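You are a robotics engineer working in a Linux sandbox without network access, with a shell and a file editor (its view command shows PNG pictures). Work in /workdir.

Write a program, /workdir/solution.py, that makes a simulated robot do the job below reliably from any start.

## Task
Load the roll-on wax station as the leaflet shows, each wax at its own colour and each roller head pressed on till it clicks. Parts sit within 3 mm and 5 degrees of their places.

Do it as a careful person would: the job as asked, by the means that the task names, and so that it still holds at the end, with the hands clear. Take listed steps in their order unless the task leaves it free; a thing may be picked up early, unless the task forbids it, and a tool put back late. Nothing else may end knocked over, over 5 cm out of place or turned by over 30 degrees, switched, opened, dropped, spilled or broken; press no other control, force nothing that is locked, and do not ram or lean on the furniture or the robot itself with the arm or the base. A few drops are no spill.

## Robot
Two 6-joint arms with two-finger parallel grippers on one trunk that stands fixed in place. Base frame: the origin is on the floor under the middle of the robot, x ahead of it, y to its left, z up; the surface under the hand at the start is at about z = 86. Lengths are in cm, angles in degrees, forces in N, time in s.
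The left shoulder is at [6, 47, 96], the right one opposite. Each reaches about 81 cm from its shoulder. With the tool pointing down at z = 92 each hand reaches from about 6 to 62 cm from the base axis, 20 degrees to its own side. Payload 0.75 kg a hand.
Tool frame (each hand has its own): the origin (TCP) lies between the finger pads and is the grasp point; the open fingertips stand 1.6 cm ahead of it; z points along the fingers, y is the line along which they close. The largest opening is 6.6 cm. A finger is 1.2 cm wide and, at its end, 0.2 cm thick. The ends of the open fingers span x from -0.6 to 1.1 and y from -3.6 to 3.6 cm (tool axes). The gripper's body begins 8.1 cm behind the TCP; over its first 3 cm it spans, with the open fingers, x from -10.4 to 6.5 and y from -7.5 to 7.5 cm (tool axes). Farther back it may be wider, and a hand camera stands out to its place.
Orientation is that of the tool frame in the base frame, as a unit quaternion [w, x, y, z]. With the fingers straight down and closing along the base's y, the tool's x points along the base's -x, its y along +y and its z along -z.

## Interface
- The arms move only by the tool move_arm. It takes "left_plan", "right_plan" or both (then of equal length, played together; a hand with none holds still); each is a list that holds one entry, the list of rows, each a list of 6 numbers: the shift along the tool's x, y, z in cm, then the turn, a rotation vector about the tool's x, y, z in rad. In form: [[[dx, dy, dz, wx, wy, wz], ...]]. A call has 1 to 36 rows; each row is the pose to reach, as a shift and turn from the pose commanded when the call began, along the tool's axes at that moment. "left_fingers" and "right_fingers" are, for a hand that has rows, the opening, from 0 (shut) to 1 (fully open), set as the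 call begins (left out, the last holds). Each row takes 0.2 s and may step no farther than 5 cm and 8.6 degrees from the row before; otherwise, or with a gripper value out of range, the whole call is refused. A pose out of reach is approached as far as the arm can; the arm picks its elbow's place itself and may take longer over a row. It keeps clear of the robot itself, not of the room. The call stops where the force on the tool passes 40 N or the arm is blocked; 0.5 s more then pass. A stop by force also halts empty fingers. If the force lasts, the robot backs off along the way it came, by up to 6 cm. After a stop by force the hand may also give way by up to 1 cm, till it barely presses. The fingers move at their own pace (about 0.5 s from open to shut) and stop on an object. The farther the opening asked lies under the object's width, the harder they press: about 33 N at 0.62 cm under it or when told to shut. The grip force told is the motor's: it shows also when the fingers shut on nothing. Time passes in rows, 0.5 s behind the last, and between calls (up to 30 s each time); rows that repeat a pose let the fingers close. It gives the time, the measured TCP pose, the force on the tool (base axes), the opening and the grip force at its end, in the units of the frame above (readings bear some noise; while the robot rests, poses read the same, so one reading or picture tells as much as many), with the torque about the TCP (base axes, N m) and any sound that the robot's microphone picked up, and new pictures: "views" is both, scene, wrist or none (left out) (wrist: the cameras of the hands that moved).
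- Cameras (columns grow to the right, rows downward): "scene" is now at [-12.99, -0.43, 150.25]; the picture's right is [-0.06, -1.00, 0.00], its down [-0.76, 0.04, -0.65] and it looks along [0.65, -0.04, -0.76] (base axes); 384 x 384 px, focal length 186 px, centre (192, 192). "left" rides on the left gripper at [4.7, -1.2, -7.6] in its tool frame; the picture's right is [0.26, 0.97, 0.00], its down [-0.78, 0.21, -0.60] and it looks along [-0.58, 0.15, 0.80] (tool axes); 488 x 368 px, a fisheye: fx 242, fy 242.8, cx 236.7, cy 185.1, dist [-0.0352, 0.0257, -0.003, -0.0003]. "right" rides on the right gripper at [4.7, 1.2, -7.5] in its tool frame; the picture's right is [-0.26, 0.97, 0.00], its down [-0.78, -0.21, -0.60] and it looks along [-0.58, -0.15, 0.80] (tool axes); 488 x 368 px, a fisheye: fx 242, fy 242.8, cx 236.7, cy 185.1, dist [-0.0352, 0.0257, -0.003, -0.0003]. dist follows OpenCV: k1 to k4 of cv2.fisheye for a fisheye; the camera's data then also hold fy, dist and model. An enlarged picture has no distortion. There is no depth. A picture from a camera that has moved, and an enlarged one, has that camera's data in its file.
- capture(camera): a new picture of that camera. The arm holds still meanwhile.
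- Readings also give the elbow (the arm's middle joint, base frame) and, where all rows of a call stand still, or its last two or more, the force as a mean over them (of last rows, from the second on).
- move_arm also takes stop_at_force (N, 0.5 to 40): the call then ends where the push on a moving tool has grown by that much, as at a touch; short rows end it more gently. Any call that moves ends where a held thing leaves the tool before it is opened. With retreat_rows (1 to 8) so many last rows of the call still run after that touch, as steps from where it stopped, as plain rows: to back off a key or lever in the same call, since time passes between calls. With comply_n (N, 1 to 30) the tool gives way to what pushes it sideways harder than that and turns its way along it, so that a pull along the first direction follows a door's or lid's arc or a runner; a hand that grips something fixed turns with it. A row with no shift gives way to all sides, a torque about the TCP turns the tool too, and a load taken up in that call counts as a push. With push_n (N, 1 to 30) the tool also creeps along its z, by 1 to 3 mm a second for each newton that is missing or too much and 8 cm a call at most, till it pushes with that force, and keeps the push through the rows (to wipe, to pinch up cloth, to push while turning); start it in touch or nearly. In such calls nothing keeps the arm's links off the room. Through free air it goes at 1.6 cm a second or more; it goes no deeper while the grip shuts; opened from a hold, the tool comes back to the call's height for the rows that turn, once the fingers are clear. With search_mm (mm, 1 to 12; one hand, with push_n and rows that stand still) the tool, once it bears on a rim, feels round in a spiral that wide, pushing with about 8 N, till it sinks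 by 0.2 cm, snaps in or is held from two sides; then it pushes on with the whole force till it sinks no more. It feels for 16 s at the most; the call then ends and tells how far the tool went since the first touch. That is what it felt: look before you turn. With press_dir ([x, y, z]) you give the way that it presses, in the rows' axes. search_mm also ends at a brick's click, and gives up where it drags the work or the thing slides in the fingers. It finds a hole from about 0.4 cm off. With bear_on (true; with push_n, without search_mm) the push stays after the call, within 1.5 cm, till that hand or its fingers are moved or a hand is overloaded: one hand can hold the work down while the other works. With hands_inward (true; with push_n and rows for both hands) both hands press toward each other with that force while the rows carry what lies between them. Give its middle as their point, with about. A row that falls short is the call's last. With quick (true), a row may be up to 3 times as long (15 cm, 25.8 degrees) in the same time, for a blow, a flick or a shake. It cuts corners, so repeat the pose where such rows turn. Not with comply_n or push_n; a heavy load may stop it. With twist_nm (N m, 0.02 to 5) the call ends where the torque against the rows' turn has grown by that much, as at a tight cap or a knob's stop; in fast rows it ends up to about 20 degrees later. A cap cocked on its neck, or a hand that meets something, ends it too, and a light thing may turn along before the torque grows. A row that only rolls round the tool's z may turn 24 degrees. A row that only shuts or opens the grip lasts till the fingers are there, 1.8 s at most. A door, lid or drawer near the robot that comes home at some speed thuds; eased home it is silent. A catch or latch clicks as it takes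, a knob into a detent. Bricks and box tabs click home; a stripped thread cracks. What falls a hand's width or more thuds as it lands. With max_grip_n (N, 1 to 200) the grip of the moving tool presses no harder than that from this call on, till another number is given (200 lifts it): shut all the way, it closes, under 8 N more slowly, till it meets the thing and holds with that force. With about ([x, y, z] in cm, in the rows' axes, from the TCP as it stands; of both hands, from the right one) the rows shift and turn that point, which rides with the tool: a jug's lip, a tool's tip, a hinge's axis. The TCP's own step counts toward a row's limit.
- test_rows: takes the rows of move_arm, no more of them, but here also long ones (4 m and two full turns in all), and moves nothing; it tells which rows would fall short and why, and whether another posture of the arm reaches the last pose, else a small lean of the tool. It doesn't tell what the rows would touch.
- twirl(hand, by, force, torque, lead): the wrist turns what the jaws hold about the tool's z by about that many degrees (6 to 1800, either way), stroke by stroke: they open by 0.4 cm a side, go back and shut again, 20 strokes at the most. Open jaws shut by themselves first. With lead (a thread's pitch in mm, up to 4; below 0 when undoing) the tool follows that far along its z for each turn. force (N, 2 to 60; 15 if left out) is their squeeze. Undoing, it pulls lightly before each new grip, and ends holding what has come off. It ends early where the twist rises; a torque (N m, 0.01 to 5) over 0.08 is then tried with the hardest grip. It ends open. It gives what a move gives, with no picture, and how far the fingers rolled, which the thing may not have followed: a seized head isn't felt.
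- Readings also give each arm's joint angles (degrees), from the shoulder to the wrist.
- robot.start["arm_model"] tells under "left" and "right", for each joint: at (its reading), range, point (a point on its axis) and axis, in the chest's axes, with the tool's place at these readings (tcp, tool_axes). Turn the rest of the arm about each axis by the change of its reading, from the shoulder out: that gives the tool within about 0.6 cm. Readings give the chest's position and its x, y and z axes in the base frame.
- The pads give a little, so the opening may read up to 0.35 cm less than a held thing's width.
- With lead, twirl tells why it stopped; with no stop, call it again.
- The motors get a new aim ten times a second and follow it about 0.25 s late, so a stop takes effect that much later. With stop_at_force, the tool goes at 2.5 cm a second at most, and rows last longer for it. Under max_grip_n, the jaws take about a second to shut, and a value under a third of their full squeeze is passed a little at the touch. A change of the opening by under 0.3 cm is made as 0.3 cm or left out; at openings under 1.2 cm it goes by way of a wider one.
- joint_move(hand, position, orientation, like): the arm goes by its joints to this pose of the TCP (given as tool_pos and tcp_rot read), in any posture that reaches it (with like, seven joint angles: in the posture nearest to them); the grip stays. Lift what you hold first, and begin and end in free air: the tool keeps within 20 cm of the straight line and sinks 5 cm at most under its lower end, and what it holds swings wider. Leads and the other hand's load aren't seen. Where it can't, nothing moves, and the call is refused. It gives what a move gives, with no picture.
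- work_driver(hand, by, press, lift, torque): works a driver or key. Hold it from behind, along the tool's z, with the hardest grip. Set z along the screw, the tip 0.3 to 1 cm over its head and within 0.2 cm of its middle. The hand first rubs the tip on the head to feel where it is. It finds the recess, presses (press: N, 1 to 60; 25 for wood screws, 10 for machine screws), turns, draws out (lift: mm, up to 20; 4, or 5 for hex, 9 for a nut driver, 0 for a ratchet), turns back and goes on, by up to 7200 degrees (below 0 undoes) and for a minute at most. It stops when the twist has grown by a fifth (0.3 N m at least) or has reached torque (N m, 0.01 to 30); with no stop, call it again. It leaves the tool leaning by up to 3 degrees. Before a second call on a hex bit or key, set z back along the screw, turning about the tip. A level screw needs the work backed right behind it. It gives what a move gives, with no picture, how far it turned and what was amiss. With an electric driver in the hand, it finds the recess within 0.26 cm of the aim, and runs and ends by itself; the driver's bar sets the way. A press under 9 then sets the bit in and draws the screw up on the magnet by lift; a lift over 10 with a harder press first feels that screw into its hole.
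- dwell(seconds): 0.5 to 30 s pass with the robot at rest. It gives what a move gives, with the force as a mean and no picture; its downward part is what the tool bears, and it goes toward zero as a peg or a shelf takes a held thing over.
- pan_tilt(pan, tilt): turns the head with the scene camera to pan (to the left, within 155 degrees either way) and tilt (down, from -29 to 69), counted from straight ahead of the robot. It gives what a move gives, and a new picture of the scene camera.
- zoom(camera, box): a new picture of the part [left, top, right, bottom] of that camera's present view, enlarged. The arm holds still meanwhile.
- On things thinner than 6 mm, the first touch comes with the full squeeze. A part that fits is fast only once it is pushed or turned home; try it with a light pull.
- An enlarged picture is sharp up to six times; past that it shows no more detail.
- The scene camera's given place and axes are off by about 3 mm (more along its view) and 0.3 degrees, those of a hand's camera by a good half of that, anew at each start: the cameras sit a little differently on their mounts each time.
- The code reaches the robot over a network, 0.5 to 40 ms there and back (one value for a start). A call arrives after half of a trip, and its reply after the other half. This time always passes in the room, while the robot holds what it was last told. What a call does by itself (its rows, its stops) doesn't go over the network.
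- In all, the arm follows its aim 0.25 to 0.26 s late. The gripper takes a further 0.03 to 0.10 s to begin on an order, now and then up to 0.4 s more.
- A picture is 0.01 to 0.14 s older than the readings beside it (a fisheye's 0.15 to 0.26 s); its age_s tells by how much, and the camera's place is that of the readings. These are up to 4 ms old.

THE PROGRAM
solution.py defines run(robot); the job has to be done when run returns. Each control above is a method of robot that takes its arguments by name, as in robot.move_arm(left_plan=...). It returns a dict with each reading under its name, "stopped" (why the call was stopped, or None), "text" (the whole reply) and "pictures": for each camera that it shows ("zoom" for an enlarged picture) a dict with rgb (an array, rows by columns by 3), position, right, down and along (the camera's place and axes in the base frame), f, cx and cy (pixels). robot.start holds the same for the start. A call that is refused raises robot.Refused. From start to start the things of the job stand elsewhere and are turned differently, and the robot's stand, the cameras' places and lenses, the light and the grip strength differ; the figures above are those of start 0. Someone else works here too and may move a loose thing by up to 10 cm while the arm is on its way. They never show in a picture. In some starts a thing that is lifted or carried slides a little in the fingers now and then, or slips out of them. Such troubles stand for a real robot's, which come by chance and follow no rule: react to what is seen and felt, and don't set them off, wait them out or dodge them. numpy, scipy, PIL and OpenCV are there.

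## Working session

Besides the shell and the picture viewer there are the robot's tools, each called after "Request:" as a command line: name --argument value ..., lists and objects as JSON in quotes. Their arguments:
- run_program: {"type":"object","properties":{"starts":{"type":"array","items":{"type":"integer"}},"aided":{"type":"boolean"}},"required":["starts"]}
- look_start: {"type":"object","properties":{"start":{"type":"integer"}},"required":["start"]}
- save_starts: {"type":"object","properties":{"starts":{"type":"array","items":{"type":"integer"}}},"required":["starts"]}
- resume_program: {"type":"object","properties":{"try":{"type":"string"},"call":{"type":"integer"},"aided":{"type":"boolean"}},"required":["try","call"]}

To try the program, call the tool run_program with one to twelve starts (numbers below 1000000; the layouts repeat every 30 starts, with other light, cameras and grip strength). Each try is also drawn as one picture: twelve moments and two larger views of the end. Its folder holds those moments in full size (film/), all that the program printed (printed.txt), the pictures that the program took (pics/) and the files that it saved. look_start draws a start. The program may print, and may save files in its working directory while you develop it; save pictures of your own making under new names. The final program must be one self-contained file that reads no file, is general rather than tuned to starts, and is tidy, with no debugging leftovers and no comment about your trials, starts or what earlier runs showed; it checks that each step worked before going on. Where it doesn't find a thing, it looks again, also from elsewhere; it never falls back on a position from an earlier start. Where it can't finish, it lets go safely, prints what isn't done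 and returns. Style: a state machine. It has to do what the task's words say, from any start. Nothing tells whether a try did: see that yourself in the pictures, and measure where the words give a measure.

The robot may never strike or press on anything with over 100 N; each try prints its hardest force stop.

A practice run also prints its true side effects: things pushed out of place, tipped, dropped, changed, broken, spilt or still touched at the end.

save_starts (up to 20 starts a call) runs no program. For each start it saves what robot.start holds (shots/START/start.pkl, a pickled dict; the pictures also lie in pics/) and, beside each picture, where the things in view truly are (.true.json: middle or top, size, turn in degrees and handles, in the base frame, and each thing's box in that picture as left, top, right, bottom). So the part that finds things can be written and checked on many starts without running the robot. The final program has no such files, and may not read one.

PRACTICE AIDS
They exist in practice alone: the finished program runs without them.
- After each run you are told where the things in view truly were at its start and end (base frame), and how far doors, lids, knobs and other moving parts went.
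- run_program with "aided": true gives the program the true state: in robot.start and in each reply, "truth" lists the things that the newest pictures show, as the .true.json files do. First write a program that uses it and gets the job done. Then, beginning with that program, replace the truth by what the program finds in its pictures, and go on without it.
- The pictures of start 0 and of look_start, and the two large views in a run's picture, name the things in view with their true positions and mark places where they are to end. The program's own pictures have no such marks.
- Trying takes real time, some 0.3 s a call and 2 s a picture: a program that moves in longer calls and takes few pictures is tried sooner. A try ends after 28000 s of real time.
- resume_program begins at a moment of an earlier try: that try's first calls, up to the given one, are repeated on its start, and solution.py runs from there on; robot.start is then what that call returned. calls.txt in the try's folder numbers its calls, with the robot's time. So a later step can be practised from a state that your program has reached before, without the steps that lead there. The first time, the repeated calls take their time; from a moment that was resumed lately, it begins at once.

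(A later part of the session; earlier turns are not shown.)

```bash
cd /workdir/dev; cat h_job.py
```

```text
# ---------------------------------------------------------------- the job

MOST_MOVES, MOST_TROUBLES, MOST_SEARCHES = 70, 25, 2
AIMS = ((0, 0), (0, 0), (0, 0.1), (0, -0.1), (0.12, 0), (-0.12, 0))     # off a seat's middle, for each attempt
PRESS_LIMITS = (32, 35, 35)     # N, as read, for each attempt


class State(Enum):
    SEARCH = auto()     # find what is missing
    CHECK = auto()      # see that all is where it was
    PLAN = auto()       # choose the next move
    PICK = auto()       # grip the part
    SET_DOWN = auto()   # stand it on a free spot, to be taken anew
    ENTER = auto()      # bring it into the mouth of its seat
    LOWER = auto()      # let it down into the seat
    PRESS = auto()      # press a head home
    RELEASE = auto()    # let go, and see how it sits
    RECOVER = auto()    # get clear after a trouble
    VERIFY = auto()     # look the finished station over, with the hands away
    FINISH = auto()     # take the hands away and report
    DONE = auto()


class Job:
    def __init__(self, robot):
        self.robot, self.scene = robot, Scene(robot)
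        self.move = self.bay = self.due = None
        self.moves = self.attempts = self.troubles = 0
        self.moved_aside, self.doubted = [], set()

    def run(self):
        handlers = {State.SEARCH: self.search, State.CHECK: self.check, State.PLAN: self.plan, State.PICK: self.pick,
                    State.SET_DOWN: self.set_down, State.ENTER: self.enter, State.LOWER: self.lower,
                    State.PRESS: self.press, State.RELEASE: self.release, State.RECOVER: self.recover,
                    State.VERIFY: self.verify, State.FINISH: self.finish}
        state = State.PLAN
        while state is not State.DONE:
            try:
                state = handlers[state]()
            except (Trouble, self.robot.Refused) as trouble:
                print(f"{state.name}: {trouble}")
                self.troubles += 1
                if state is State.PICK:
                    self.scene.failed_grips.append((self.move.arm, self.move.part.world @ self.move.grip.take))
                state = State.RECOVER if self.troubles < MOST_TROUBLES + 3 else State.FINISH

    # ---- deciding

    def search(self):
        self.scene.search()
        return State.PLAN

    def check(self):
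        self.scene.check()
        return State.PLAN

    def plan(self):
        scene = self.scene
        if scene.bases_located:
            scene.adopt_seated()
        due = min(map(len, scene.stacks)) - 1
        if due != self.due:
            self.due, scene.searches = due, 0
        needed = [thing for thing in scene.missing if thing.kind not in ORDER[due + 1:] or thing.last_seen is not None]
        if needed and scene.searches < MOST_SEARCHES:
            return State.SEARCH
        if not scene.bases_located:
            return State.FINISH
        if self.move and self.move.arm.load:
            self.move = Planner(scene, self.move.part).aside(scene.dock.middle)
            return State.SET_DOWN if self.move else State.FINISH
        if due == len(ORDER):
            return State.VERIFY
        if self.moves >= MOST_MOVES or self.troubles >= MOST_TROUBLES:
            return State.FINISH
        if self.choose_move(ORDER[due]):
            self.moves, self.attempts = self.moves + 1, 0
            return State.PICK
        return self.look_again(ORDER[due])

    def look_again(self, kind):
        """No move was found, so the parts of this kind may lie otherwise than they seemed. Has them sought anew, once."""
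        if kind in self.doubted:
            return State.FINISH
        self.doubted.add(kind)
        for part in self.scene.loose:
            if part.kind == kind:
                self.scene.lose(part)
        self.scene.searches = MOST_SEARCHES - 1
        return State.SEARCH

    def choose_move(self, kind):
        """Fills the bays from the far side of the left arm, which keeps its hand clear of the finished ones."""
        scene = self.scene
        bays = sorted((bay for bay in range(3) if scene.next_kind(bay) == kind), key=lambda bay: scene.seat(bay)[1, 3])
        wanted = []
        for self.bay in bays:
            seat = scene.seat(self.bay)
            squatters = [part for part in scene.loose if part.raised and np.linalg.norm((part.middle - seat[:3, 3])[:2]) < 4]
            for part in squatters or sorted(scene.loose, key=lambda part: -part.middle[1]):
                if scene.suits(part, self.bay):
                    wanted.append(part)
                    self.move = Planner(scene, part).to_seat(seat, MOUTH[kind] - SEAT[kind] + 2)
                else:
                    self.move = Planner(scene, part).aside(seat[:3, 3]) if squatters else None
                if self.move:
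                    return True
        return any(self.make_room(part) for part in wanted)

    def make_room(self, part):
        """Chooses a move that takes a neighbour away from a part that no grip can get at."""
        distances = {other: np.linalg.norm(other.middle - part.middle) for other in self.scene.loose if other is not part}
        for neighbour in sorted(distances, key=distances.get):
            if distances[neighbour] < 15 and self.moved_aside.count(neighbour) < 2:
                self.move = Planner(self.scene, neighbour).aside(part.middle)
                if self.move:
                    self.moved_aside.append(neighbour)
                    return True
        return False

    # ---- taking and setting down

    def approach(self, target, opening=None):
        """Brings the hand over the target, and sees that nothing has been moved meanwhile."""
        self.move.arm.travel(self.scene.room(), target, opening)
        if not self.scene.check():
            raise Trouble("something has been moved")

    def pick(self):
        scene, (_, arm, part, grip, _, final) = self.scene, self.move
        scene.park([other for other in scene.arms if other is not arm])
        if not arm.sightings:
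            scene.look_down(arm, part.middle)
        above = shift(z=part.corners[:, 2].max() + 1.6 - apply(part.world @ grip.take, PAD)[2])
        self.approach(above @ part.world @ grip.take, grip.opening)
        planned = part.world
        for doubt in (1.0, 0.6, 0.4):
            if not shown(scene.look(arm, part.corners, [part], doubt)[part], 0.5 * part.strictness):
                scene.lose(part)
                raise Trouble(f"the {part.name} isn't where it was")
            if gap(planned, part.world)[1] > 30:
                raise Trouble(f"the {part.name} lies otherwise than it seemed")
            off = (arm.tool.T - above @ part.world @ grip.take)[:3, 3]
            if np.linalg.norm(off[:2]) < 0.8 and off[2] < 3.0:
                break
            arm.descend(above @ part.world @ grip.take, rest=1)
        target = part.world @ grip.take
        arm.descend(target)
        for _ in range(3):
            if gap(arm.tool.T, target)[0] > 0.2:
                arm.go(target, 1.0)
        arm.set_fingers(0.0, 5)
        if abs(arm.opening - grip.width + 0.1) > 0.45:
            scene.lose(part)
            raise Trouble(f"missed the {part.name}")
        arm.take(part)
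        if not final:
            return State.SET_DOWN
        return self.onward() if self.entered() else State.ENTER

    def set_down(self):
        scene, (_, arm, part, grip, goal, _) = self.scene, self.move
        held = goal @ grip.put @ inv(grip.take)
        held[2, 3] += apply(goal, part.bulk)[:, 2].min() - apply(held, part.bulk)[:, 2].min()
        self.approach(arm.tool_for(shift(z=1.5) @ held))
        for doubt in (1.0, 0.4):
            scene.look(arm, np.r_[part.corners, apply(held, part.bulk)], [], doubt)
            far = part.world[2, 3] - held[2, 3] > 5
            arm.descend(arm.tool_for(shift(z=1.2) @ held), rest=1)
            if not far:
                break
        if not arm.touch_down(arm.tool_for(held), 1.5):
            raise Trouble(f"the {part.name} doesn't come to stand")
        self.let_go(shift(*(part.world - held)[:2, 3]) @ goal)
        return State.CHECK

    def let_go(self, landed):
        """Eases off, opens the fingers, lifts the hand, and sees where the part has come to rest."""
        scene, arm, part = self.scene, self.move.arm, self.move.part
        arm.go(shift(z=0.03) @ arm.tool.T, free=False)
        arm.set_fingers(self.move.grip.opening, 4)
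        part.parent, part.T, arm.load = None, landed, None
        arm.rise(max(1.0, part.corners[:, 2].max() + 2.2 - apply(arm.tool.T, PAD)[2]))
        if belied(scene.look(arm, part.corners, [part], 0.6)[part], 0.5) and not part.clicked:
            scene.lose(part)
        scene.adopt_seated()

    # ---- assembling

    def over_seat(self, heights, above=0.0):
        """The pose of the part on the axis of its seat."""
        T = shift(z=above) @ self.scene.seat(self.bay, heights)
        return T if T[:3, 0] @ self.move.goal[:3, 0] > 0 else T @ HALF_TURN

    def off_seat(self, heights):
        return (self.move.part.world - self.over_seat(heights))[:3, 3]

    def entered(self):
        off = self.off_seat(MOUTH)
        return off[2] < -0.2 and np.linalg.norm(off[:2]) < 0.5 and self.move.part.upright

    def onward(self):
        return State.PRESS if self.move.part.kind == "head" else State.LOWER

    def look_at_seat(self, doubt):
        _, arm, part, *_ = self.move
        stack, near = self.scene.stacks[self.bay], box((-3, 3), (-2, 2), (-1, 3))
        points = np.r_[apply(self.over_seat(MOUTH, -3), near)[1::2], apply(part.world, near)]
        tally = self.scene.look(arm, points, [stack[0], stack[:3][-1]], doubt)
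        shares = [(tally[part], 0.5), (backing(tally, stack[0]), 0.45), (tally[stack[-1]], 0 if stack[-1].clicked else 0.3)]
        if any(belied(counts, share * part.strictness) for counts, share in shares):
            part.false_alarms += 1
            raise Trouble(f"the {part.name} or its seat isn't where it should be")

    def enter(self):
        arm, part = self.move.arm, self.move.part
        if self.attempts == len(AIMS):
            raise Trouble(f"the {part.name} doesn't go in")
        aim, self.attempts = shift(*AIMS[self.attempts]), self.attempts + 1
        if self.attempts == 1:
            self.approach(arm.tool_for(self.over_seat(FIRST_TOUCH, 1.5)))
            self.look_at_seat(1.0)
        arm.descend(arm.tool_for(self.over_seat(FIRST_TOUCH if self.attempts % 2 else MOUTH, 0.6)), 0.9, rest=1)
        self.look_at_seat(0.4)
        mouth = self.over_seat(MOUTH) @ aim
        for _ in range(5):
            arm.go(arm.tool_for(shift(z=0.3) @ mouth), 0.4)
            if np.abs(part.world - mouth)[:2, 3].max() < 0.04:
                break
        arm.go(arm.tool_for(shift(z=-0.45) @ mouth), 0.3, free=False)
        for _ in range(4):
            if self.off_seat(MOUTH)[2] > -0.35 and arm.force[2] < 12:
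                arm.steer(arm.tool_for(mouth))
        return self.onward() if self.entered() else State.ENTER

    def lower(self):
        arm = self.move.arm
        for above in (4.0, 1.0):
            if self.off_seat(SEAT)[2] > above + 1:
                arm.go(arm.tool_for(self.over_seat(SEAT, above)), 1.2, free=False)
        if arm.touch_down(arm.tool_for(self.over_seat(SEAT)), 0.9) and abs(self.off_seat(SEAT)[2]) < 0.35:
            return State.RELEASE
        return State.ENTER

    def press(self):
        """Builds up the push in small steps that keep the head on the refill's axis, till it has clicked home."""
        arm, part = self.move.arm, self.move.part
        for limit in PRESS_LIMITS:
            for _ in range(22):
                height = self.off_seat(SEAT)[2]
                if arm.force[2] > limit or height < -0.8 or part.clicked and height < 0.03 and arm.force[2] > 22:
                    break
                arm.steer(arm.tool_for(self.over_seat(SEAT)))
            if part.clicked:
                return State.RELEASE
            arm.go(arm.tool_for(self.over_seat(SEAT, self.off_seat(SEAT)[2] + 0.05)), free=False)
            self.look_at_seat(0.4)
            if not self.entered():
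                raise Trouble(f"the {part.name} has slipped off its refill")
        part.clicked = abs(self.off_seat(SEAT)[2]) < 0.2
        if not part.clicked:
            raise Trouble(f"the {part.name} doesn't click home")
        return State.RELEASE

    def release(self):
        for thing in self.scene.things:
            thing.false_alarms = 0
        self.let_go(self.over_seat(SEAT))
        return State.CHECK

    # ---- troubles, and the end

    def recover(self):
        scene = self.scene
        if self.move is None:
            return State.PLAN
        _, arm, part, grip, _, final = self.move
        arm.set_fingers(None, 2)
        if arm.load and part.clicked:
            return State.RELEASE
        if arm.load and arm.opening < 0.6:
            scene.lose(part)
            arm.load = None
        if arm.load:
            arm.rise(3.0 + (max(0.0, -self.off_seat(FIRST_TOUCH)[2]) if final and self.entered() else 0.0))
        else:
            if arm.opening > 0.6:
                arm.set_fingers(max(grip.opening, arm.opening + 0.6), 4)
            arm.rise(4.0)
        scene.park(scene.arms)
        return State.CHECK

    def verify(self):
        self.scene.park(self.scene.arms)
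        if not self.scene.check():
            raise Trouble("something is out of place")
        return State.FINISH

    def finish(self):
        scene = self.scene
        for arm in scene.arms:
            if arm.load:
                with suppress(Trouble, self.robot.Refused):
                    arm.touch_down(arm.tool.T, arm.lowest - TABLE)
                with suppress(Trouble, self.robot.Refused):
                    arm.set_fingers(arm.opening + 1.2, 4)
                    scene.lose(arm.load)
                arm.load = None
            with suppress(Trouble, self.robot.Refused):
                scene.park([arm])
        undone = [f"{colour} {kind}" for colour, stack in zip(COLOURS, scene.stacks) for kind in ORDER[len(stack) - 1:]]
        print("Not done: " + ", ".join(undone) if undone else "The wax station is loaded.")
        return State.DONE


def run(robot):
    Job(robot).run()
```

```bash
cd /workdir/dev; cat g_scene.py
```

```text
# ---------------------------------------------------------------- keeping track of the table

ORDER = ("heater", "refill", "head", "cover")
# Heights of a part's underside in the frame of what carries it: at the first touch, at the mouth, and at rest.
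FIRST_TOUCH = {"heater": 3.4, "refill": 9.8, "head": 11.18, "cover": 2.8}
MOUTH = {"heater": 3.4, "refill": 9.8, "head": 11.18, "cover": 1.57}
SEAT = {"heater": 1.42, "refill": 1.58, "head": 10.35, "cover": 0.45}
COUNTER = np.array([(18.0, -52.0), (62.0, 58.0)])       # the part of it that the hands reach
STANDING = spread(0.25, 0.25, 0.02, 0.2, 0.2, 3.0)
FIRM = spread(0.1, 0.1, 0.03, 0.1, 0.1, 0.4)
SETTLING = spread(0.2, 0.2, 0.4, 0.8, 0.8, 2.0)
PROPPED = spread(0.3, 0.3, 0.3, 2.5, 2.5, 3.0)
NESTED = spread(0.06, 0.06, 0.05, 0.4, 0.4, 0.8)
TOOL = spread(0.3, 0.3, 0.3, 0.7, 0.7, 0.7)
NEAR = (6, 4, 3)                                        # px within which edges are sought
# How a load may have moved in the fingers: its drop and spread, the poses to try, and how much must speak for it.
SHIFTS_IN_HAND = ((0.0, spread(0.12, 0.04, 0.12, 0.6, 1.5, 0.6), 0, 0),
                  (0.0, spread(0.15, 0.04, 0.15, 0.6, 2.0, 0.6), 300, 5),
                  (1.0, spread(0.15, 0.04, 0.6, 0.6, 2.0, 0.6), 600, 8),
                  (0.0, spread(0.8, 0.04, 0.8, 0.6, 12.0, 0.6), 2000, 20))


def shown(counts, share=0.6):
    """Whether the counts of edge points (found and due, by view) show a thing: all together, or clearly in one view."""
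    found, due = counts.T
    return found.sum() > share * due.sum() + 8 or (found > (share + 0.1) * due + 8).any()


def belied(counts, share=0.55):
    """Whether a thing should show but doesn't."""
    found, due = counts.sum(0)
    return found < share * due - 8 and not shown(counts)


def merit(counts, share=0.5):
    """How much speaks for a fit. A view that shows nothing may be blinded, and weighs little."""
    found, due = counts.T
    return np.maximum(found - share * due, -0.1 * due).sum()


def found_share(counts):
    found, due = counts.sum(0)
    return found / (due + 8)


def restore_poses(poses):
    for frame, T in poses.items():
        frame.T = T


def backing(tally, thing):
    """The counts of a thing, with those of the parts that it carries."""
    return sum(counts for body, counts in tally.items() if body.rides_on(thing))


def bare(views, head):
    """Whether a head shows as vivid as the refill under it; through a cover it looks pale."""
    for view in views:
        front = 1.08 * np.sign(apply(inv(head.world), view.camera.world[:3, 3])[1])
        above, below = (view.saturation(apply(head.world, box(np.linspace(-1.8, 1.8, 9), [front], [z]))) for z in (0.8, -0.6))
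        if above and below and above > 0.7 * below:
            return True
    return False


class Scene:
    """The arms, the things on the table, and the looking that keeps their poses true."""

    def __init__(self, robot):
        self.robot = robot
        self.arms = [Arm(robot, side) for side in ("left", "right")]
        self.lens = robot.start["pictures"]["scene"]
        self.camera = Frame(camera_pose(self.lens))
        self.dock, self.tray = Thing("dock"), Thing("tray")
        self.parts = [Thing(kind, colour if kind in ("refill", "head") else "")
                      for kind in ("refill", "heater", "head", "cover") for colour in COLOURS]
        self.stacks = [[self.dock] for _ in COLOURS]
        self.first_views, self.failed_grips = [], []
        self.levelled = False
        self.searches = 0           # for what is missing now

    @property
    def things(self):
        return [thing for thing in [self.dock, self.tray] + self.parts
                if thing.located and (self.dock.located or not thing.rides_on(self.dock))]

    @property
    def loose(self):
        return [part for part in self.parts if part.located and part.parent is None]

    @property
    def missing(self):
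        return [thing for thing in [self.dock, self.tray] + self.parts if not thing.located]

    @property
    def bases_located(self):
        return self.dock.located and self.tray.located

    @property
    def thorough(self):
        return self.searches > 1

    def with_riders(self, thing):
        return [thing] + [part for part in self.parts if part.rides_on(thing) and part is not thing]

    def room(self, without=None):
        held = [arm.load for arm in self.arms]
        return Room(self.dock, self.tray, [part for part in self.parts if part.located and part not in held + [without]])

    def hidden(self, points, without):
        eye = self.camera.T[:3, 3]
        return np.any([thing.hides(eye, points) for thing in self.things if thing is not without], axis=0)

    def next_kind(self, bay):
        return (ORDER + (None,))[len(self.stacks[bay]) - 1]

    def suits(self, part, bay):
        return part.kind == self.next_kind(bay) and part.colour in ("", COLOURS[bay])

    def seat(self, bay, heights=SEAT):
        """The pose of a bay's next part, at one of the heights of its kind."""
        kind = self.next_kind(bay)
        across = ((bay - 1) * BAY_PITCH, BAY_Y) if kind == "heater" else (0, 0)
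        return self.stacks[bay][-1].world @ shift(*across, heights[kind])

    def adopt_seated(self):
        """Counts loose parts that sit in their places as assembled."""
        for part, bay in product(self.loose, range(3)):
            if self.suits(part, bay):
                seat = min(self.seat(bay), self.seat(bay) @ HALF_TURN, key=lambda T: gap(T, part.world)[1])
                distance, angle = gap(seat, part.world)
                if part.clicked or part.kind != "head" and distance < 0.45 and angle < 6:
                    part.parent = self.stacks[bay][-1]
                    part.T = part.home = inv(part.parent.world) @ seat
                    self.stacks[bay].append(part)

    def lose(self, thing):
        thing.attach(None)
        thing.located, thing.last_seen, self.searches = False, thing.middle, 0
        for stack in self.stacks:
            if stack[-1] is thing and thing is not self.dock:
                stack.pop()

    def prior(self, thing):
        if thing.kind not in ORDER:
            return thing.settled(TABLE), FIRM
        if thing.rides_on(self.dock):
            return thing.home, NESTED
        return thing.T.copy(), thing.own(SETTLING if thing.raised else PROPPED if self.on_rim(thing) else STANDING)

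    def on_rim(self, part):
        return np.ptp(self.floor(part.corners)) > 0

    # ---- pictures

    def turn_head(self, pan):
        correction = inv(camera_pose(self.lens)) @ self.camera.T
        self.lens = self.robot.pan_tilt(pan=pan, tilt=40)["pictures"]["scene"]
        self.camera = Frame(camera_pose(self.lens) @ correction)

    def view(self, picture, camera):
        return View(picture, camera, [frame for arm in self.arms for frame in [arm.tool, *arm.fingers, *arm.links]])

    def zoom(self, points, arm=None):
        """An enlarged view of the points, from the scene camera or from a hand."""
        name, lens, camera, least = (arm.side, arm.lens, arm.camera, 220) if arm else ("scene", self.lens, self.camera, 64)
        whole = View(lens, camera)
        pixels = whole.pixels(np.array(points))
        low, high = pixels.min(0), pixels.max(0)
        side = min(max(least, 1.15 * (high - low).max()), whole.size.min())
        corner = np.clip((low + high - side) / 2, 0, whole.size - side)
        reply = self.robot.zoom(camera=name, box=np.r_[corner, corner + side].round().astype(int).tolist())
        return self.view(reply["pictures"]["zoom"], camera)

    def strips(self, area, width):
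        """Views of the scene camera that cover an area in strips."""
        (near, right), (far, left) = area
        cuts = np.linspace(right, left, int((left - right) / width) + 2)
        return [self.zoom(box((near, far), ys, [TABLE]) + box([far - 4], ys, [TABLE + 12])).frozen()
                for ys in zip(cuts, cuts[1:])]

    @staticmethod
    def area(points, margin):
        points = np.reshape(points, (-1, 3))[:, :2]
        return np.clip([points.min(0) - margin, points.max(0) + margin], *COUNTER)

    def look(self, arm, points, movers, doubt=1.0):
        """Finds the tool, its load and the movers anew. Returns each thing's count of edge points."""
        views = [self.zoom(points, arm), self.zoom(points)]
        things, load = self.things, arm.load
        fixed = [thing for thing in things if thing is not load]
        priors = {**{thing: self.prior(thing) for thing in movers}, arm.tool: (arm.tool.T.copy(), doubt * TOOL)}
        if doubt > 0.5:
            sweep(views, fixed + arm.fingers, things, arm.tool, doubt * TOOL, (8, 4), 600)
        for part in set(movers) & set(self.loose):
            sweep(views, [part], things, part, priors[part][1], (8, 4), 300)
        tally = self.fit_with_load(views, arm, priors) if load else refine(views, things + arm.fingers, things, priors, NEAR)
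        arm.sighted(tally)
        for part in set(movers) & set(self.loose):
            if part.kind == "cover" and not part.raised and found_share(tally[part]) < 0.78:
                tally[part] = self.tell_stance(views, part, tally[part])
        return tally

    def fit(self, views, thing, start, sigma):
        """Fits a thing, with what it carries, from a rough pose. Returns its counts."""
        thing.T, bodies = start, self.with_riders(thing)
        blockers = list({*self.things, *bodies})
        sweep(views, bodies, blockers, thing, sigma, (4, 2), 400)
        return backing(refine(views, bodies, blockers, {thing: (start, 2 * sigma)}, (5, 4, 3)), thing)

    def tell_stance(self, views, cover, counts):
        """A cover looks much the same on any side. Takes another stance if that fits clearly better."""
        floor = self.floor(cover.middle[None])[0]
        spot, R = shift(*cover.middle[:2], floor), cover.settled(floor)[:3, :3]
        fits = [(found_share(counts) + 0.12, counts, cover.T)]
        for angle in (90, 180):
            cover.T = spot @ cover.resting(R @ rot("x", angle))
            counts = self.fit(views, cover, cover.T, cover.own(1.5 * STANDING))
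            fits.append((found_share(counts), counts, cover.T))
        _, counts, cover.T = max(fits, key=lambda fit: fit[0])
        return counts

    def fit_with_load(self, views, arm, priors):
        """Fits all with the load where it was gripped, unless it has clearly slid down or been knocked."""
        arm.plumb_hold()
        things, start, fits = self.things, {frame: frame.T for frame in [*priors, arm.hold]}, []
        for drop, sigma, count, handicap in SHIFTS_IN_HAND:
            restore_poses(start)
            arm.hold.T = expected = arm.hold.T @ shift(z=drop)
            if count:
                sweep(views, [arm.load], things, arm.hold, sigma, (8, 4), count)
            tally = refine(views, things + arm.fingers, things, {**priors, arm.hold: (expected, sigma)}, NEAR)
            fits.append((merit(sum(tally.values()), 0.5) - handicap, tally, {frame: frame.T for frame in start}))
        _, tally, poses = max(fits, key=lambda fit: fit[0])
        restore_poses(poses)
        return tally

    def check(self):
        """Looks whether all is where it was, and counts what isn't as missing. Returns whether all was."""
        things = self.things
        views = self.strips(self.area([thing.corners for thing in things], 1), 28)
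        poses = {thing: thing.T for thing in things if thing.parent is None}
        tally = refine(views, things, things, {thing: self.prior(thing) for thing in poses})
        restore_poses(poses)            # one camera tells distances poorly
        gone = [thing for thing in poses if belied(backing(tally, thing), 0.55 * thing.strictness)]
        if self.dock.located and self.dock not in gone:
            gone += [top for *below, top in self.stacks if below and not top.clicked
                     and (bare(views, top.parent) if top.kind == "cover" else belied(tally[top], 0.3 * top.strictness))]
        for thing in gone:
            self.lose(thing)
        return not gone

    # ---- searching

    def park(self, arms, aside=38):
        for arm in arms:
            target = tool_down((24, aside * np.sign(arm.shoulder[1]), TABLE + 31), 0, 0)
            if gap(arm.tool.T, target)[0] < 4:
                continue
            if self.missing:            # it may stand anywhere
                arm.rise(max(0.0, TABLE + (20 if arm.sightings else 29) - arm.lowest))
            if arm.sightings:
                arm.travel(self.room(), target)
            else:
                arm.follow(swung(arm.shoulder, arm.tool.T, target))

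    def calibrate_mount(self, arm, pictures):
        """The hand's camera sits a little off its given place; the open fingers in its pictures tell how far."""
        fingers = Frame(np.eye(4), [Hull(finger_corners(s, arm.opening, False)) for s in (1, -1)], arm.tool)
        views = [View(picture, arm.camera) for picture in pictures]
        given, sigma = arm.camera.T.copy(), spread(0.15, 0.15, 0.2, 0.2, 0.2, 0.2)
        sweep(views, [fingers], [], arm.camera, 1.3 * sigma, (8, 4, 2))
        refine(views, [fingers], [], {arm.camera: (given, sigma)}, (5, 3))

    def look_down(self, arm, point):
        """A view from high above the point. It also shows how far the arm's readings are off."""
        self.park([other for other in self.arms if other is not arm])
        work = np.r_[self.dock.corners, self.tray.corners]
        point = np.clip(point, work.min(0), work.max(0) - (0, 6, 0))
        way = unit((point - arm.shoulder) * (1, 1, 0))
        stands = np.array([tool_down(np.r_[point[:2], TABLE + 24] - back * way, np.degrees(np.arctan2(way[1], way[0])), 6)
                           for back in range(6, 45)])
        arm.travel(self.room(), stands[(strain(arm.shoulder, stands) < 2).argmax()], None if arm.load else FULL_OPENING)
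        picture = self.robot.capture(camera=arm.side)["pictures"][arm.side]
        view, things, read = self.view(picture, arm.camera), self.things, arm.tool.T.copy()
        sigma = 2 * TOOL if arm.sightings else spread(1.2, 1.2, 1, 3, 3, 3)
        if not arm.sightings:
            self.calibrate_mount(arm, [arm.lens, picture])
        for part in (1, 0.5):
            sweep([view], things, things, arm.tool, part * sigma, (10, 5, 3), 3000)
        arm.sighted(refine([view], things, things, {arm.tool: (read, 1.6 * sigma)}))
        return view.frozen()

    def floor(self, points):
        heights = np.full(len(points), TABLE)
        for base, top in ((self.tray, TRAY_FLOOR), (self.dock, TABLE + self.dock.size[2])):
            if base.located:
                heights[(np.abs(apply(inv(base.T), points)[:, :2]) < base.size[:2] / 2).all(1)] = top
        return heights

    def hits(self, views, thing, area):
        """Poses in the area at which the thing may rest, the likeliest first."""
        masks, bodies = [view.unexplained(self.things) for view in views], self.with_riders(thing)
        step = 0.3 + thing.size.max() / 40
        count = {"dock": 1, "tray": 1, "head": 4, "cover": 4 if self.thorough else 1}.get(thing.kind, 3)
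        stances = list(STANCES.values())[:count]
        rests = []
        for stance in stances:
            radius = np.linalg.norm(apply(thing.resting(stance), thing.bulk)[:, :2], axis=1).max()
            period = 180 if abs(stance[2, 2]) > 0.5 and thing.kind != "dock" else 360
            rests += [thing.resting(rot("z", yaw) @ stance) for yaw in np.arange(0, period, np.degrees(1.3 * step / radius))]
        grid, hits = step * np.array(list(product(range(-10, 10), range(-10, 10), [0]))), []
        for x, y in product(*[np.arange(low, high, 20 * step) + 10 * step for low, high in area.T]):
            places = grid[(grid[:, :2] + (x, y) < area[1] + step).all(1)] + (x, y, 0)
            places[:, 2] = self.floor(places)
            pixels = [view.pixels(places + UP) for view in views]
            near = [k for k, view in enumerate(views) if view.inside(pixels[k]).any()]
            if not near or thing.colour and max(look_up(views[k].cue(thing.colour) * masks[k], pixels[k]).max() for k in near) < 0.6:
                continue
            for rest in rests:
                thing.T = shift(x, y, TABLE) @ rest
                scores = scan([views[k] for k in near], [masks[k] for k in near], bodies, places - (x, y, TABLE), 0.6 * step)
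                for _ in range(3):
                    best = places[scores.argmax()]
                    hits.append((scores.max(), shift(*best) @ rest))
                    scores[np.linalg.norm(places - best, axis=1) < 3] = -1
        return [T for _, T in sorted(hits, key=lambda hit: -hit[0])]

    def collides(self, thing):
        points = 0.7 * apply(thing.world, fill(thing.bulk, 1.0)) + 0.3 * thing.middle
        return any(other.shape[0].hull.distance(apply(inv(other.world), points)).min() < -0.1
                   for other in self.things if other.kind in ORDER and not other.rides_on(thing))

    def in_background(self, part):
        """Whether what was taken for a part on the bare table was there already in the first pictures."""
        if self.floor(part.middle[None])[0] > TABLE:
            return False
        T = part.T
        counts = refine(self.first_views, [part], [part], {part: (T, part.own(STANDING))}, (4, 3))[part]
        part.T = T
        return shown(counts, 0.45)

    def find(self, views, thing, hits):
        """Fits a thing at the best of the hits and at the seats that it suits, and keeps the best fit if it is good."""
        tries = []
        for thing.T in hits:
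            gaps = [(distance, angle) for distance, angle in (gap(thing.T, T) for T in tries) if distance < 3]
            if len(gaps) < 3 and all(distance > 1.5 or 25 < angle < 155 for distance, angle in gaps) and not self.collides(thing):
                tries.append(thing.T)
            if len(tries) == (12 if self.thorough else 7):
                break
        seats = [self.seat(bay, heights) for bay in range(3) for heights in (SEAT, MOUTH)
                 if thing.last_seen is not None and self.suits(thing, bay)
                 and not (thing.kind == "cover" and bare(views, self.stacks[bay][-1]))]
        fits = []
        lying = spread(0.4, 0.4, 0.03 if self.levelled else 0.4, 0.2, 0.2, 40 / thing.size.max())
        for k, thing.T in enumerate(tries + seats):
            propped = thing.kind in ORDER and self.on_rim(thing)
            sigma = NESTED if k >= len(tries) else thing.own(SETTLING if thing.raised else PROPPED if propped else lying)
            share = 0.45 if k >= len(tries) or thing.kind not in ORDER else 0.6       # these are partly hidden
            counts = self.fit(views, thing, thing.T, sigma)
            if merit(counts, share - 0.1) > 0 and shown(counts, share) and not self.collides(thing):
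                if thing.kind not in ORDER or not self.in_background(thing):
                    fits.append((merit(counts, share), thing.T))
        if fits:
            thing.T, thing.located = max(fits, key=lambda fit: fit[0])[1], True
            in_place = thing.last_seen is not None and np.linalg.norm(thing.middle - thing.last_seen) < 0.8
            thing.false_alarms = thing.false_alarms + 1 if in_place else 0

    def find_missing(self, views, kinds):
        hits = {}
        for thing in self.missing:
            if thing.kind in kinds:
                if thing.name not in hits:
                    hits[thing.name] = self.hits(views, thing, self.likely_area(thing))
                self.find(views, thing, hits[thing.name])

    def likely_area(self, thing):
        places = [other.last_seen for other in self.missing if other.name == thing.name and other.last_seen is not None]
        if thing.kind not in ORDER:
            return self.area(places, 16) if places and thing is self.dock and not self.thorough else COUNTER
        area = COUNTER if self.thorough else self.area(places, 16) if places else self.area(self.tray.corners, 0)
        return np.minimum(area, [self.tray.corners[:, 0].max() + CLUTTER[-1][0], np.inf])

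    def search(self):
        """Looks for all that is missing: from the scene camera, then from above with the hands.

        A second search is thorough: it covers the whole counter, with the head turned and the hands in other places.
        """
        self.searches += 1
        self.park(self.arms, 48 if self.thorough else 38)
        self.turn_head(12 if self.thorough else 4)
        if not self.bases_located:
            views = self.strips(COUNTER, 40)
            self.find_missing(views, ("dock", "tray"))
            if self.bases_located and not self.levelled:
                self.level_camera(views)
                self.first_views = views
        if not (self.bases_located and self.missing):
            return
        areas = [self.likely_area(part) for part in self.missing]
        views = self.strips(np.array([np.min(areas, (0, 1)), np.max(areas, (0, 1))]), 24)
        self.find_missing(views, ("refill", "heater"))
        if not any(arm.sightings for arm in self.arms):
            self.level_camera(views + [self.zoom(self.dock.corners)])
        for ahead, aside in ((-4, 24), (8, 20)) if self.thorough else ((0, 9), (10, 9)):
            if self.missing:
                middle = self.tray.middle if self.missing[0].last_seen is None else self.missing[0].last_seen
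                views += [self.look_down(arm, middle + (ahead, aside * np.sign(arm.shoulder[1]), 0)) for arm in self.arms[::-1]]
                self.find_missing(views, ORDER)

    def level_camera(self, views):
        """Corrects the scene camera's pose by the known sizes of the things on the level table."""
        things, priors = self.things, {self.camera: (self.camera.T.copy(), spread(0.3, 0.3, 0.8, 0.35, 0.35, 0.35))}
        for thing in things:
            floor = self.floor(thing.middle[None])[0] if thing.kind in ORDER else TABLE
            priors[thing] = thing.settled(floor), thing.own(spread(1, 1, 0.01, 0.05, 0.05, 3))
        refine(views, things, things, priors, (8, 8, 5, 3))
        self.levelled = True
```

```bash
cd /workdir/dev; cat f_plan.py b_parts.py
```

```text
# ---------------------------------------------------------------- things, and the room between them

CLUTTER = ((1.5, 3.2), (6.0, 6.0), (12.0, 25.0))        # how far behind the work other things begin, and how tall
HALF_TURN = pose(rot("z", 180))
STANCES = {"upright": np.eye(3), "flat": rot("x", 90), "on edge": rot("y", 90), "upside down": rot("x", 180)}


class Thing(Frame):
    """The dock, the tray or a part. A part that is seated rides on what carries it."""

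    def __init__(self, kind, colour=""):
        super().__init__(np.eye(4), SHAPES[kind](colour), name=f"{colour} {kind}".strip())
        self.kind, self.colour, self.size = kind, colour, np.array(SIZES[kind])
        self.bulk = np.array(box(*[(-s / 2, s / 2) for s in self.size[:2]], (0, self.size[2])))
        self.located = self.clicked = False
        self.false_alarms = 0       # how often it has seemed out of place in vain
        self.last_seen = None       # where its middle was when it went missing
        self.home = None            # of a seated part: its proper pose on what carries it

    @property
    def corners(self):
        return apply(self.world, self.bulk)

    @property
    def middle(self):
        return self.corners.mean(0)

    @property
    def upright(self):
        return self.world[2, 2] > 0.9

    @property
    def raised(self):
        return self.corners[:, 2].min() > TRAY_FLOOR + 0.5

    @property
    def strictness(self):
        return 0.65 ** self.false_alarms

    def resting(self, R):
        """Its pose when turned by R, with its middle over the origin and its lowest point at height 0."""
        corners = self.bulk @ R.T
        return pose(R, -np.r_[corners[:, :2].mean(0), corners[:, 2].min()])

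    def settled(self, floor):
        """Its pose with the side that is nearest to level resting on the floor."""
        R = self.world[:3, :3]
        axis = R[:, np.abs(R[2]).argmax()]
        level = Rotation.align_vectors([UP], [axis * np.sign(axis[2])])[0].as_matrix()
        return shift(*self.middle[:2], floor) @ self.resting(level @ R)

    def own(self, sigma):
        """A spread that is given along the room's axes, along its own."""
        return (sigma.reshape(2, 3) @ np.abs(self.world[:3, :3])).ravel()


def fill(corners, step):
    """Points over the faces of a cell with eight corners."""
    cell = np.reshape(corners, (2, 2, 2, 3))
    shares = [np.linspace(0, 1, int(np.linalg.norm(np.diff(cell, axis=k), axis=-1).max() / step) + 2) for k in range(3)]
    grid = np.stack(np.meshgrid(*shares), -1).reshape(-1, 3)
    grid = grid[((grid == 0) | (grid == 1)).any(1)]
    return np.einsum("ni,nj,nk,ijkc->nc", *[np.c_[1 - u, u] for u in grid.T], cell)


def hand_cloud(arm, opening):
    """Points on a hand, and for each the index of the margin that it keeps."""
    fingers = np.concatenate([fill(finger_corners(s, opening)[k:k + 8], step)
                              for s in (1, -1) for k, step in ((0, 0.9), (4, 1.8), (8, 1.8))])
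    body = np.concatenate([fill(corners, 2.0) for corners in housing_corners(arm.camera.T[1, 3])])
    return np.r_[fingers, body], np.r_[np.where(fingers[:, 2] > -1.5, 0, 1), np.full(len(body), 2)]


def with_load(cloud, part, place_in_hand):
    points = apply(place_in_hand, fill(part.bulk, 1.0))
    return np.r_[cloud[0], points], np.r_[cloud[1], np.ones(len(points), int)]


class Room:
    """Height maps of all that stands on the table, widened and raised by growing margins. The last is for travel."""

    MARGINS = ((0.2, 0.1), (0.55, 0.25), (1.0, 0.8), (1.9, 1.6), (2.4, 3.0))
    CELL, CORNER, CELLS = 0.125, np.array([-10.0, -80.0]), np.array([760, 1360])

    def __init__(self, dock, tray, parts):
        blocks = [thing.corners for thing in [dock] + parts]
        front, back = tray.corners[:, 0].min(), max(tray.corners[:, 0].max(), dock.corners[:, 0].max())
        blocks += [box((back + behind, 85), (-80, 90), [TABLE + height]) for behind, height in CLUTTER]
        blocks.append(box((front - 1, 85), (dock.corners[:, 1].max() + 4, 90), [TABLE + 27]))  # the leaflet
        self.maps = np.empty((len(self.MARGINS), *self.CELLS), np.float32)
        for heights, (wider, higher) in zip(self.maps, self.MARGINS):
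            heights[:] = TABLE + higher
            self.draw(heights, tray.corners, wider, higher)
            inner = tray.size[:2] / 2 - 0.6 - wider
            self.draw(heights, apply(tray.settled(TRAY_FLOOR), box(*np.outer(inner, (-1, 1)), [0])), 0, higher)
            for corners in sorted(map(np.array, blocks), key=lambda c: c[:, 2].max()):
                self.draw(heights, corners, wider, higher)

    def draw(self, heights, corners, wider, higher):
        loop = cv2.convexHull(np.round((corners[:, :2] - self.CORNER) / self.CELL).astype(np.int32)[:, ::-1].copy())
        top = float(corners[:, 2].max() + higher)
        cv2.fillConvexPoly(heights, loop, top)
        cv2.polylines(heights, [loop], True, top, max(1, round(2 * wider / self.CELL)))

    def height(self, points, margin):
        cells = np.clip(np.round((points[..., :2] - self.CORNER) / self.CELL).astype(int), 0, self.CELLS - 1)
        return self.maps[margin, cells[..., 0], cells[..., 1]]

    def free(self, arm, cloud, poses, more=0):
        """Whether a cloud and the forearm behind it are clear of everything, at each of the tool poses."""
        points, margins = cloud[0], np.minimum(cloud[1] + more, len(self.MARGINS) - 1)
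        elbow, wrist = linkage(arm.shoulder, joints_for(arm.shoulder, poses))[2][2:4]
        forearm = np.linspace(elbow, wrist, 12) - 4.5 * UP
        free = (forearm[..., 2] > self.height(forearm, 3)).all(0)
        for k in range(0, len(poses), 500):
            at = points @ np.swapaxes(poses[k:k + 500, :3, :3], 1, 2) + poses[k:k + 500, None, :3, 3]
            free[k:k + 500] &= (at[..., 2] > self.height(at, margins)).all(1)
        return free

    def route(self, arm, cloud, start, target):
        """Tool poses up, across and down toward the target, no higher than is needed. None if there is no way."""
        heights, wide = np.arange(0, 30, 0.5), len(self.MARGINS)
        legs = [lifted(arm.shoulder, T, cloud, heights) for T in (start, target)]
        tops = []
        for leg, T in zip(legs, (start, target)):
            upright = np.abs(leg[:, :3, :3] - T[:3, :3]).max((1, 2)) < 0.02
            within_reach = np.linalg.norm(wrist_offset(arm.shoulder, leg), axis=-1) < LONGEST_SPAN + 0.6
            tops.append(np.argmin(np.r_[within_reach & (upright | self.free(arm, cloud, leg)), False]) - 1)
        if min(tops) < 0:
            return None
        lows = [apply(T, cloud[0])[:, 2].min() for T in (start, target)]
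        for level in np.arange(min(lows), TABLE + 34, 1.0):
            up, down = (min(top, np.searchsorted(heights, level - low)) for top, low in zip(tops, lows))
            if self.free(arm, cloud, swung(arm.shoulder, legs[0][up], legs[1][down], np.linspace(0, 1, 50)), wide).all():
                break
        else:
            return None
        stop = heights[self.free(arm, cloud, legs[1][:down + 1], wide).argmax()]
        rise, fall = heights[up], heights[down] - stop
        return [*lifted(arm.shoulder, start, cloud, rise * eased(rise / 1.8)),
                *swung(arm.shoulder, legs[0][up], legs[1][down]),
                *lifted(arm.shoulder, target, cloud, stop + fall * (1 - eased(fall / 1.8)))]


# ---------------------------------------------------------------- choosing grips and moves

GRIP_HEIGHTS = {"heater": (7.9, 8.7), "refill": (9.4, 9.8), "head": (0.95,), "cover": (1.3, 1.8)}
STOP_COST = 4.0                                 # of setting a part down on the way

# take and put are tool poses in the part's frame; they differ where a small part may settle by itself.
Grip = namedtuple("Grip", "take put width opening cost fitting")
Move = namedtuple("Move", "cost arm part grip goal final")


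def grips_for(part):
    """All grips on a part. Those across its thin side near its top, with the camera low, are fit for assembling."""
    grips = []
    heights = GRIP_HEIGHTS[part.kind]
    for axis, aside, base in ((1, 1.4, 0.0), (0, 0.35, 25.0 if part.kind == "heater" else 1.0)):
        ways = [(0, heights[0], 1.4, 0), (0, heights[-1], 0.9, 2), (aside, heights[-1], 0.9, 4), (-aside, heights[-1], 0.9, 4)]
        ways = list(product(ways, range(-140, 141, 10)))
        if part.size[2] > 5 and not part.upright:       # a long part that lies can also be taken by its middle or foot
            ways += product([(0, 5.5, 1.2, 4), (0, 2.0, 1.2, 6)], (*range(-120, -50, 10), *range(60, 130, 10)))
        for ((offset, height, spare, cost), angle), roll in product(ways, (0, 180)):
            settles = part.size[2] < 5 and axis == 0 and abs(angle) % 90 in (40, 50, 60)
            take, put = (pose(turn("z", 90 * (1 - axis)) @ turn("y", 180 - a) @ turn("z", roll),
                              (*np.roll([offset, 0], 1 - axis), height)) @ shift(*-PAD)
                         for a in (angle, angle - 15 * settles * np.sign(angle)))
            fitting = axis == 1 and offset == 0 and height in heights and 0.1 < -take[2, 0] < 0.7 and take[2, 2] < 0
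            width = part.size[axis]
            grips.append(Grip(take, put, width, min(FULL_OPENING, width + spare), base + cost, fitting))
    return grips


def present_grip(arm):
    tool = inv(arm.load.world) @ arm.tool.T
    return Grip(tool, tool, arm.opening, min(FULL_OPENING, arm.opening + 1.2), 0.0, False)


class Planner:
    """Finds the next move of a part: to its seat, or to a stop on the way where a hand takes it anew."""

    def __init__(self, scene, part):
        self.scene, self.part, self.room = scene, part, scene.room(without=part)
        holders = [arm for arm in scene.arms if arm.load is part]
        self.arms = holders or scene.arms
        self.grips = [present_grip(*holders)] if holders else grips_for(part)
        self.take, self.put, _, self.openings, self.grip_costs, self.fitting = map(np.array, zip(*self.grips))
        self.clouds = {(arm, opening): hand_cloud(arm, opening) for arm in self.arms for opening in set(self.openings)}
        self.start = np.zeros((1, 1)) if holders else self.costs(part.world[None], self.take, True)[0] + self.grip_costs
        for arm, failed in [] if holders else scene.failed_grips:
            near = [distance < 2 and angle < 25 for distance, angle in (gap(failed, T) for T in part.world @ self.take)]
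            self.start[self.arms.index(arm), near] += 3.0

    def costs(self, places, grips, wanted, rise=4.0):
        """The cost of each wanted grip by (place, arm, grip); infinite where it can't be had."""
        costs = np.full((len(places), len(self.arms), len(grips)), np.inf, np.float32)
        slopes = np.einsum("pi,gij->pgj", places[:, 2, :3], grips[:, :3, :3])
        steep = (slopes[..., 2] < -0.6) & (np.abs(slopes[..., 1]) < 0.45)
        for k, arm in enumerate(self.arms):
            p, g = np.nonzero(steep & np.broadcast_to(wanted, costs.shape[1:])[k])
            poses = places[p] @ grips[g]
            cost = np.maximum(strain(arm.shoulder, poses), strain(arm.shoulder, shift(z=rise) @ poses))
            cost += ((np.degrees(np.arcsin(-slopes[p, g, 0])) - 18) / 35) ** 2
            for opening, (more, penalty) in product(set(self.openings), ((0, np.inf), (1, 1.5))):
                on = np.isfinite(cost) & (self.openings[g] == opening)
                cost[on] += np.where(self.room.free(arm, self.clouds[arm, opening], poses[on], more), 0, penalty)
            costs[p, k, g] = cost
        return costs

    def spots(self):
        """Free places on the tray or the table, in the stances that lead to standing upright, and their costs."""
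        part, tray = self.part, self.scene.tray.corners
        front = tray[:, 0].min()
        centres = np.array(list(product(np.arange(front + 2, tray[:, 0].max(), 1.8),
                                        np.arange(tray[:, 1].min() + 4, self.scene.dock.T[1, 3] + 8, 2.5), [0])))
        away = 0.03 * np.linalg.norm(centres[:, :2] - part.middle[:2], axis=1)
        hidden = self.scene.hidden(centres + (TRAY_FLOOR + part.size[2] - 1) * UP, part)
        axis = "y" if abs(part.world[2, 0]) > 0.7 else "x"
        places, costs = [], []
        for angle, yaw in product([0] if part.upright else [0, 90, -90], range(0, 360, 30)):
            rest = part.resting(rot("z", yaw) @ rot(axis, angle))
            footprints = centres[:, None] + apply(rest, fill(part.bulk, 1.0))
            floors = self.room.height(footprints, 1) - Room.MARGINS[1][1]
            level = (floors.max(1) < TRAY_FLOOR + 0.1) & (np.ptp(floors, axis=1) < 0.1) & (footprints[..., 0].min(1) > front)
            cramped = sum(self.room.height(footprints, margin).max(1) > TABLE + 3 for margin in (2, 3))
            off_tray = (floors[:, 0] < TRAY_FLOOR - 0.1) * (8 if part.kind == "cover" else 2)
            places += [shift(*p) @ rest for p in (centres + floors[:, :1] * UP)[level]]
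            costs += list((1.5 * cramped + off_tray + away + 2 * hidden)[level])
        return np.reshape(places, (-1, 4, 4)), np.array(costs)

    def first_move(self, places, costs, final):
        """The cheapest move from where the part is that has a free way, given what each grip costs from a place on."""
        total = costs + self.start
        for index in np.argsort(total, axis=None)[:30]:
            place, k, g = np.unravel_index(index, total.shape)
            if np.isinf(total[place, k, g]):
                break
            arm, grip = self.arms[k], self.grips[g]
            cloud = with_load(self.clouds[arm, grip.opening], self.part, inv(grip.take))
            if self.room.route(arm, cloud, self.part.world @ grip.take, places[place] @ grip.put) is not None:
                return Move(total[place, k, g], arm, self.part, grip, places[place], final)
        return None

    def to_seat(self, seat, rise, stops=3):
        places = np.array([seat, seat @ HALF_TURN])
        costs = self.costs(places, self.put, self.fitting, rise)
        best = self.first_move(places, costs, True)
        spots = None
        for count in range(1, stops + 1):
            if best and best.cost < (STOP_COST + 3) * count:
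                break
            spots, spot_costs = self.spots() if spots is None else (spots, spot_costs)
            onward = costs.min(0, initial=np.inf) + self.grip_costs
            values = (self.costs(spots, self.take, np.isfinite(onward)) + onward).min((1, 2)) + spot_costs + STOP_COST
            places, values = spots[np.isfinite(values)], values[np.isfinite(values)]
            costs = self.costs(places, self.put, np.isfinite(self.start) | (self.grip_costs <= 1)) + values[:, None, None]
            move = self.first_move(places, costs, False)
            best = move if move and (not best or move.cost < best.cost) else best
        return best

    def aside(self, avoid):
        """A move to a place far from the point to avoid."""
        places, costs = self.spots()
        distance = np.linalg.norm(places[:, :2, 3] - avoid[:2], axis=1)
        costs = np.where(distance > 8, costs + 10 * ramp(-distance, -18, -8), np.inf)
        return self.first_move(places, self.costs(places, self.put, np.isfinite(self.start)) + costs[:, None, None], False)


# ---------------------------------------------------------------- shapes
# A part's frame: origin in the middle of its underside, x along its width, z up.

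COLOURS = ("honey", "rose", "azulene")
ROLLER_WIDTH = {"honey": 4.0, "rose": 2.4, "azulene": 1.2}
BAY_PITCH, BAY_Y = 8.0, 1.0
TABLE, TRAY_FLOOR = 86.0, 86.4
SIZES = {"dock": (25.5, 10.7, 3.4), "tray": (41.0, 20.5, 0.9), "heater": (6.5, 3.7, 9.8),
         "refill": (5.0, 2.2, 11.2), "head": (5.0, 2.2, 2.8), "cover": (5.6, 2.8, 2.6)}


def dock_shape(_):
    shape = [Prism((25.5, 10.7), 1.6, (0, 3.4), rim="any", step=0.5)]
    for k, colour in enumerate(COLOURS):
        x = (k - 1) * BAY_PITCH
        shape.append(Prism((6.66, 3.88), 0.9, (3.4, 3.4), top="hole", at=shift(x, BAY_Y)))
        shape.append(Prism((5.8, 2.0), 0.02, (3.4, 3.4), top=colour + " label", at=shift(x, -3.1)))
    return shape


def tray_shape(_):
    return [Prism((41.0, 20.5), 1.5, (0, 0.8), rim="dark", step=0.8, opaque=False)]


def prints(size, corner, depth, height, cue, step=0.4):
    """The same print on the front and the back of a part."""
    return [Prism(size, corner, (depth / 2, depth / 2), top=cue, at=pose(rot("x", angle), (0, 0, height)), step=step)
            for angle in (90, -90)]


def heater_shape(_):
    return [Prism((6.5, 3.7), 0.83, (0, 9.8), rim="any", top="white"),
            Prism((5.1, 2.3), 0.45, (9.8, 9.8), top="hole"), *prints((0.96, 3.23), 0.12, 3.71, 6.93, "hole")]


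def refill_shape(colour):
    return [Prism((4.97, 2.18), 0.5, (0, 10.35), rim=colour),
            Prism((4.2, 1.5), 0.32, (10.35, 11.18), rim="white"), *prints((3.0, 5.5), 0.02, 2.19, 4.72, "white")]


def head_shape(colour):
    width = ROLLER_WIDTH[colour]
    across = rot("y", 90)
    ears = [Prism((1.8, 1.6), 0.2, (x - 0.15, x + 0.15), rim=colour, at=pose(across, (0, 0, 1.9)), step=0.2)
            for x in (-width / 2 - 0.21, width / 2 + 0.21)]
    roller = Prism((1.18, 1.18), 0.589, (-width / 2, width / 2), rim="white", at=pose(across, (0, 0, 2.12)), step=0.2)
    return [Prism((4.98, 2.17), 0.5, (0, 1.57), rim=colour, step=0.2), roller] + ears


def cover_shape(_):
    return [Prism((5.62, 2.82), 0.67, (0, 2.55), rim="faint", top="clear", step=0.2, opaque=False),
            *prints((4.9, 2.55), 0.02, 2.82, 1.275, "clear", 0.2)]


SHAPES = {"dock": dock_shape, "tray": tray_shape, "heater": heater_shape,
          "refill": refill_shape, "head": head_shape, "cover": cover_shape}
LINK_CORNERS = (box((-4, 4), (-4.5, 4.5), [-4]) + box((-10, 5), (-5, 5), (25, 35)),     # upper arm, with its bend
                box((-4.5, 4.5), (-4.5, 4.5), (-4, 33)))                                # forearm
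PAD = np.array([0.4, 0.0, 1.1])       # where the fingers touch, in the tool's frame


def finger_corners(side, opening, whole=True):
    """A finger in the tool's frame, from sections (z, span in x, span in y beyond the opening)."""
    sections = [(1.52, (-0.1, 0.87), (-0.03, 0.15)), (-3.7, (-1.89, 1.92), (0.45, 2.4))]
    if whole:
        sections += [(-5.2, (-2.7, 2.9), (0.5, 2.6)), (-7.6, (-2.0, 2.0), (0.5, 2.6))]
    return [(x, side * (opening / 2 + y), z) for z, xs, ys in sections for x in xs for y in ys]


def housing_corners(camera_y):
    """The gripper's rail, its two camera housings and its motor, in the tool's frame."""
    return [box((-2.0, 2.2), (-7.5, 7.5), (-9.9, -7.4)),
            box((2.0, 6.5), (camera_y - 1.0, camera_y + 1.0), (-9.2, -6.9)),
            [(x, y, z) for x, z in ((-10.4, -9.6), (-3.5, -12.5), (-11.8, -12.6), (-4.0, -14.6)) for y in (-2.6, 2.6)],
            box((-4.0, 3.0), (-3.5, 3.5), (-23.0, -9.0))]
```

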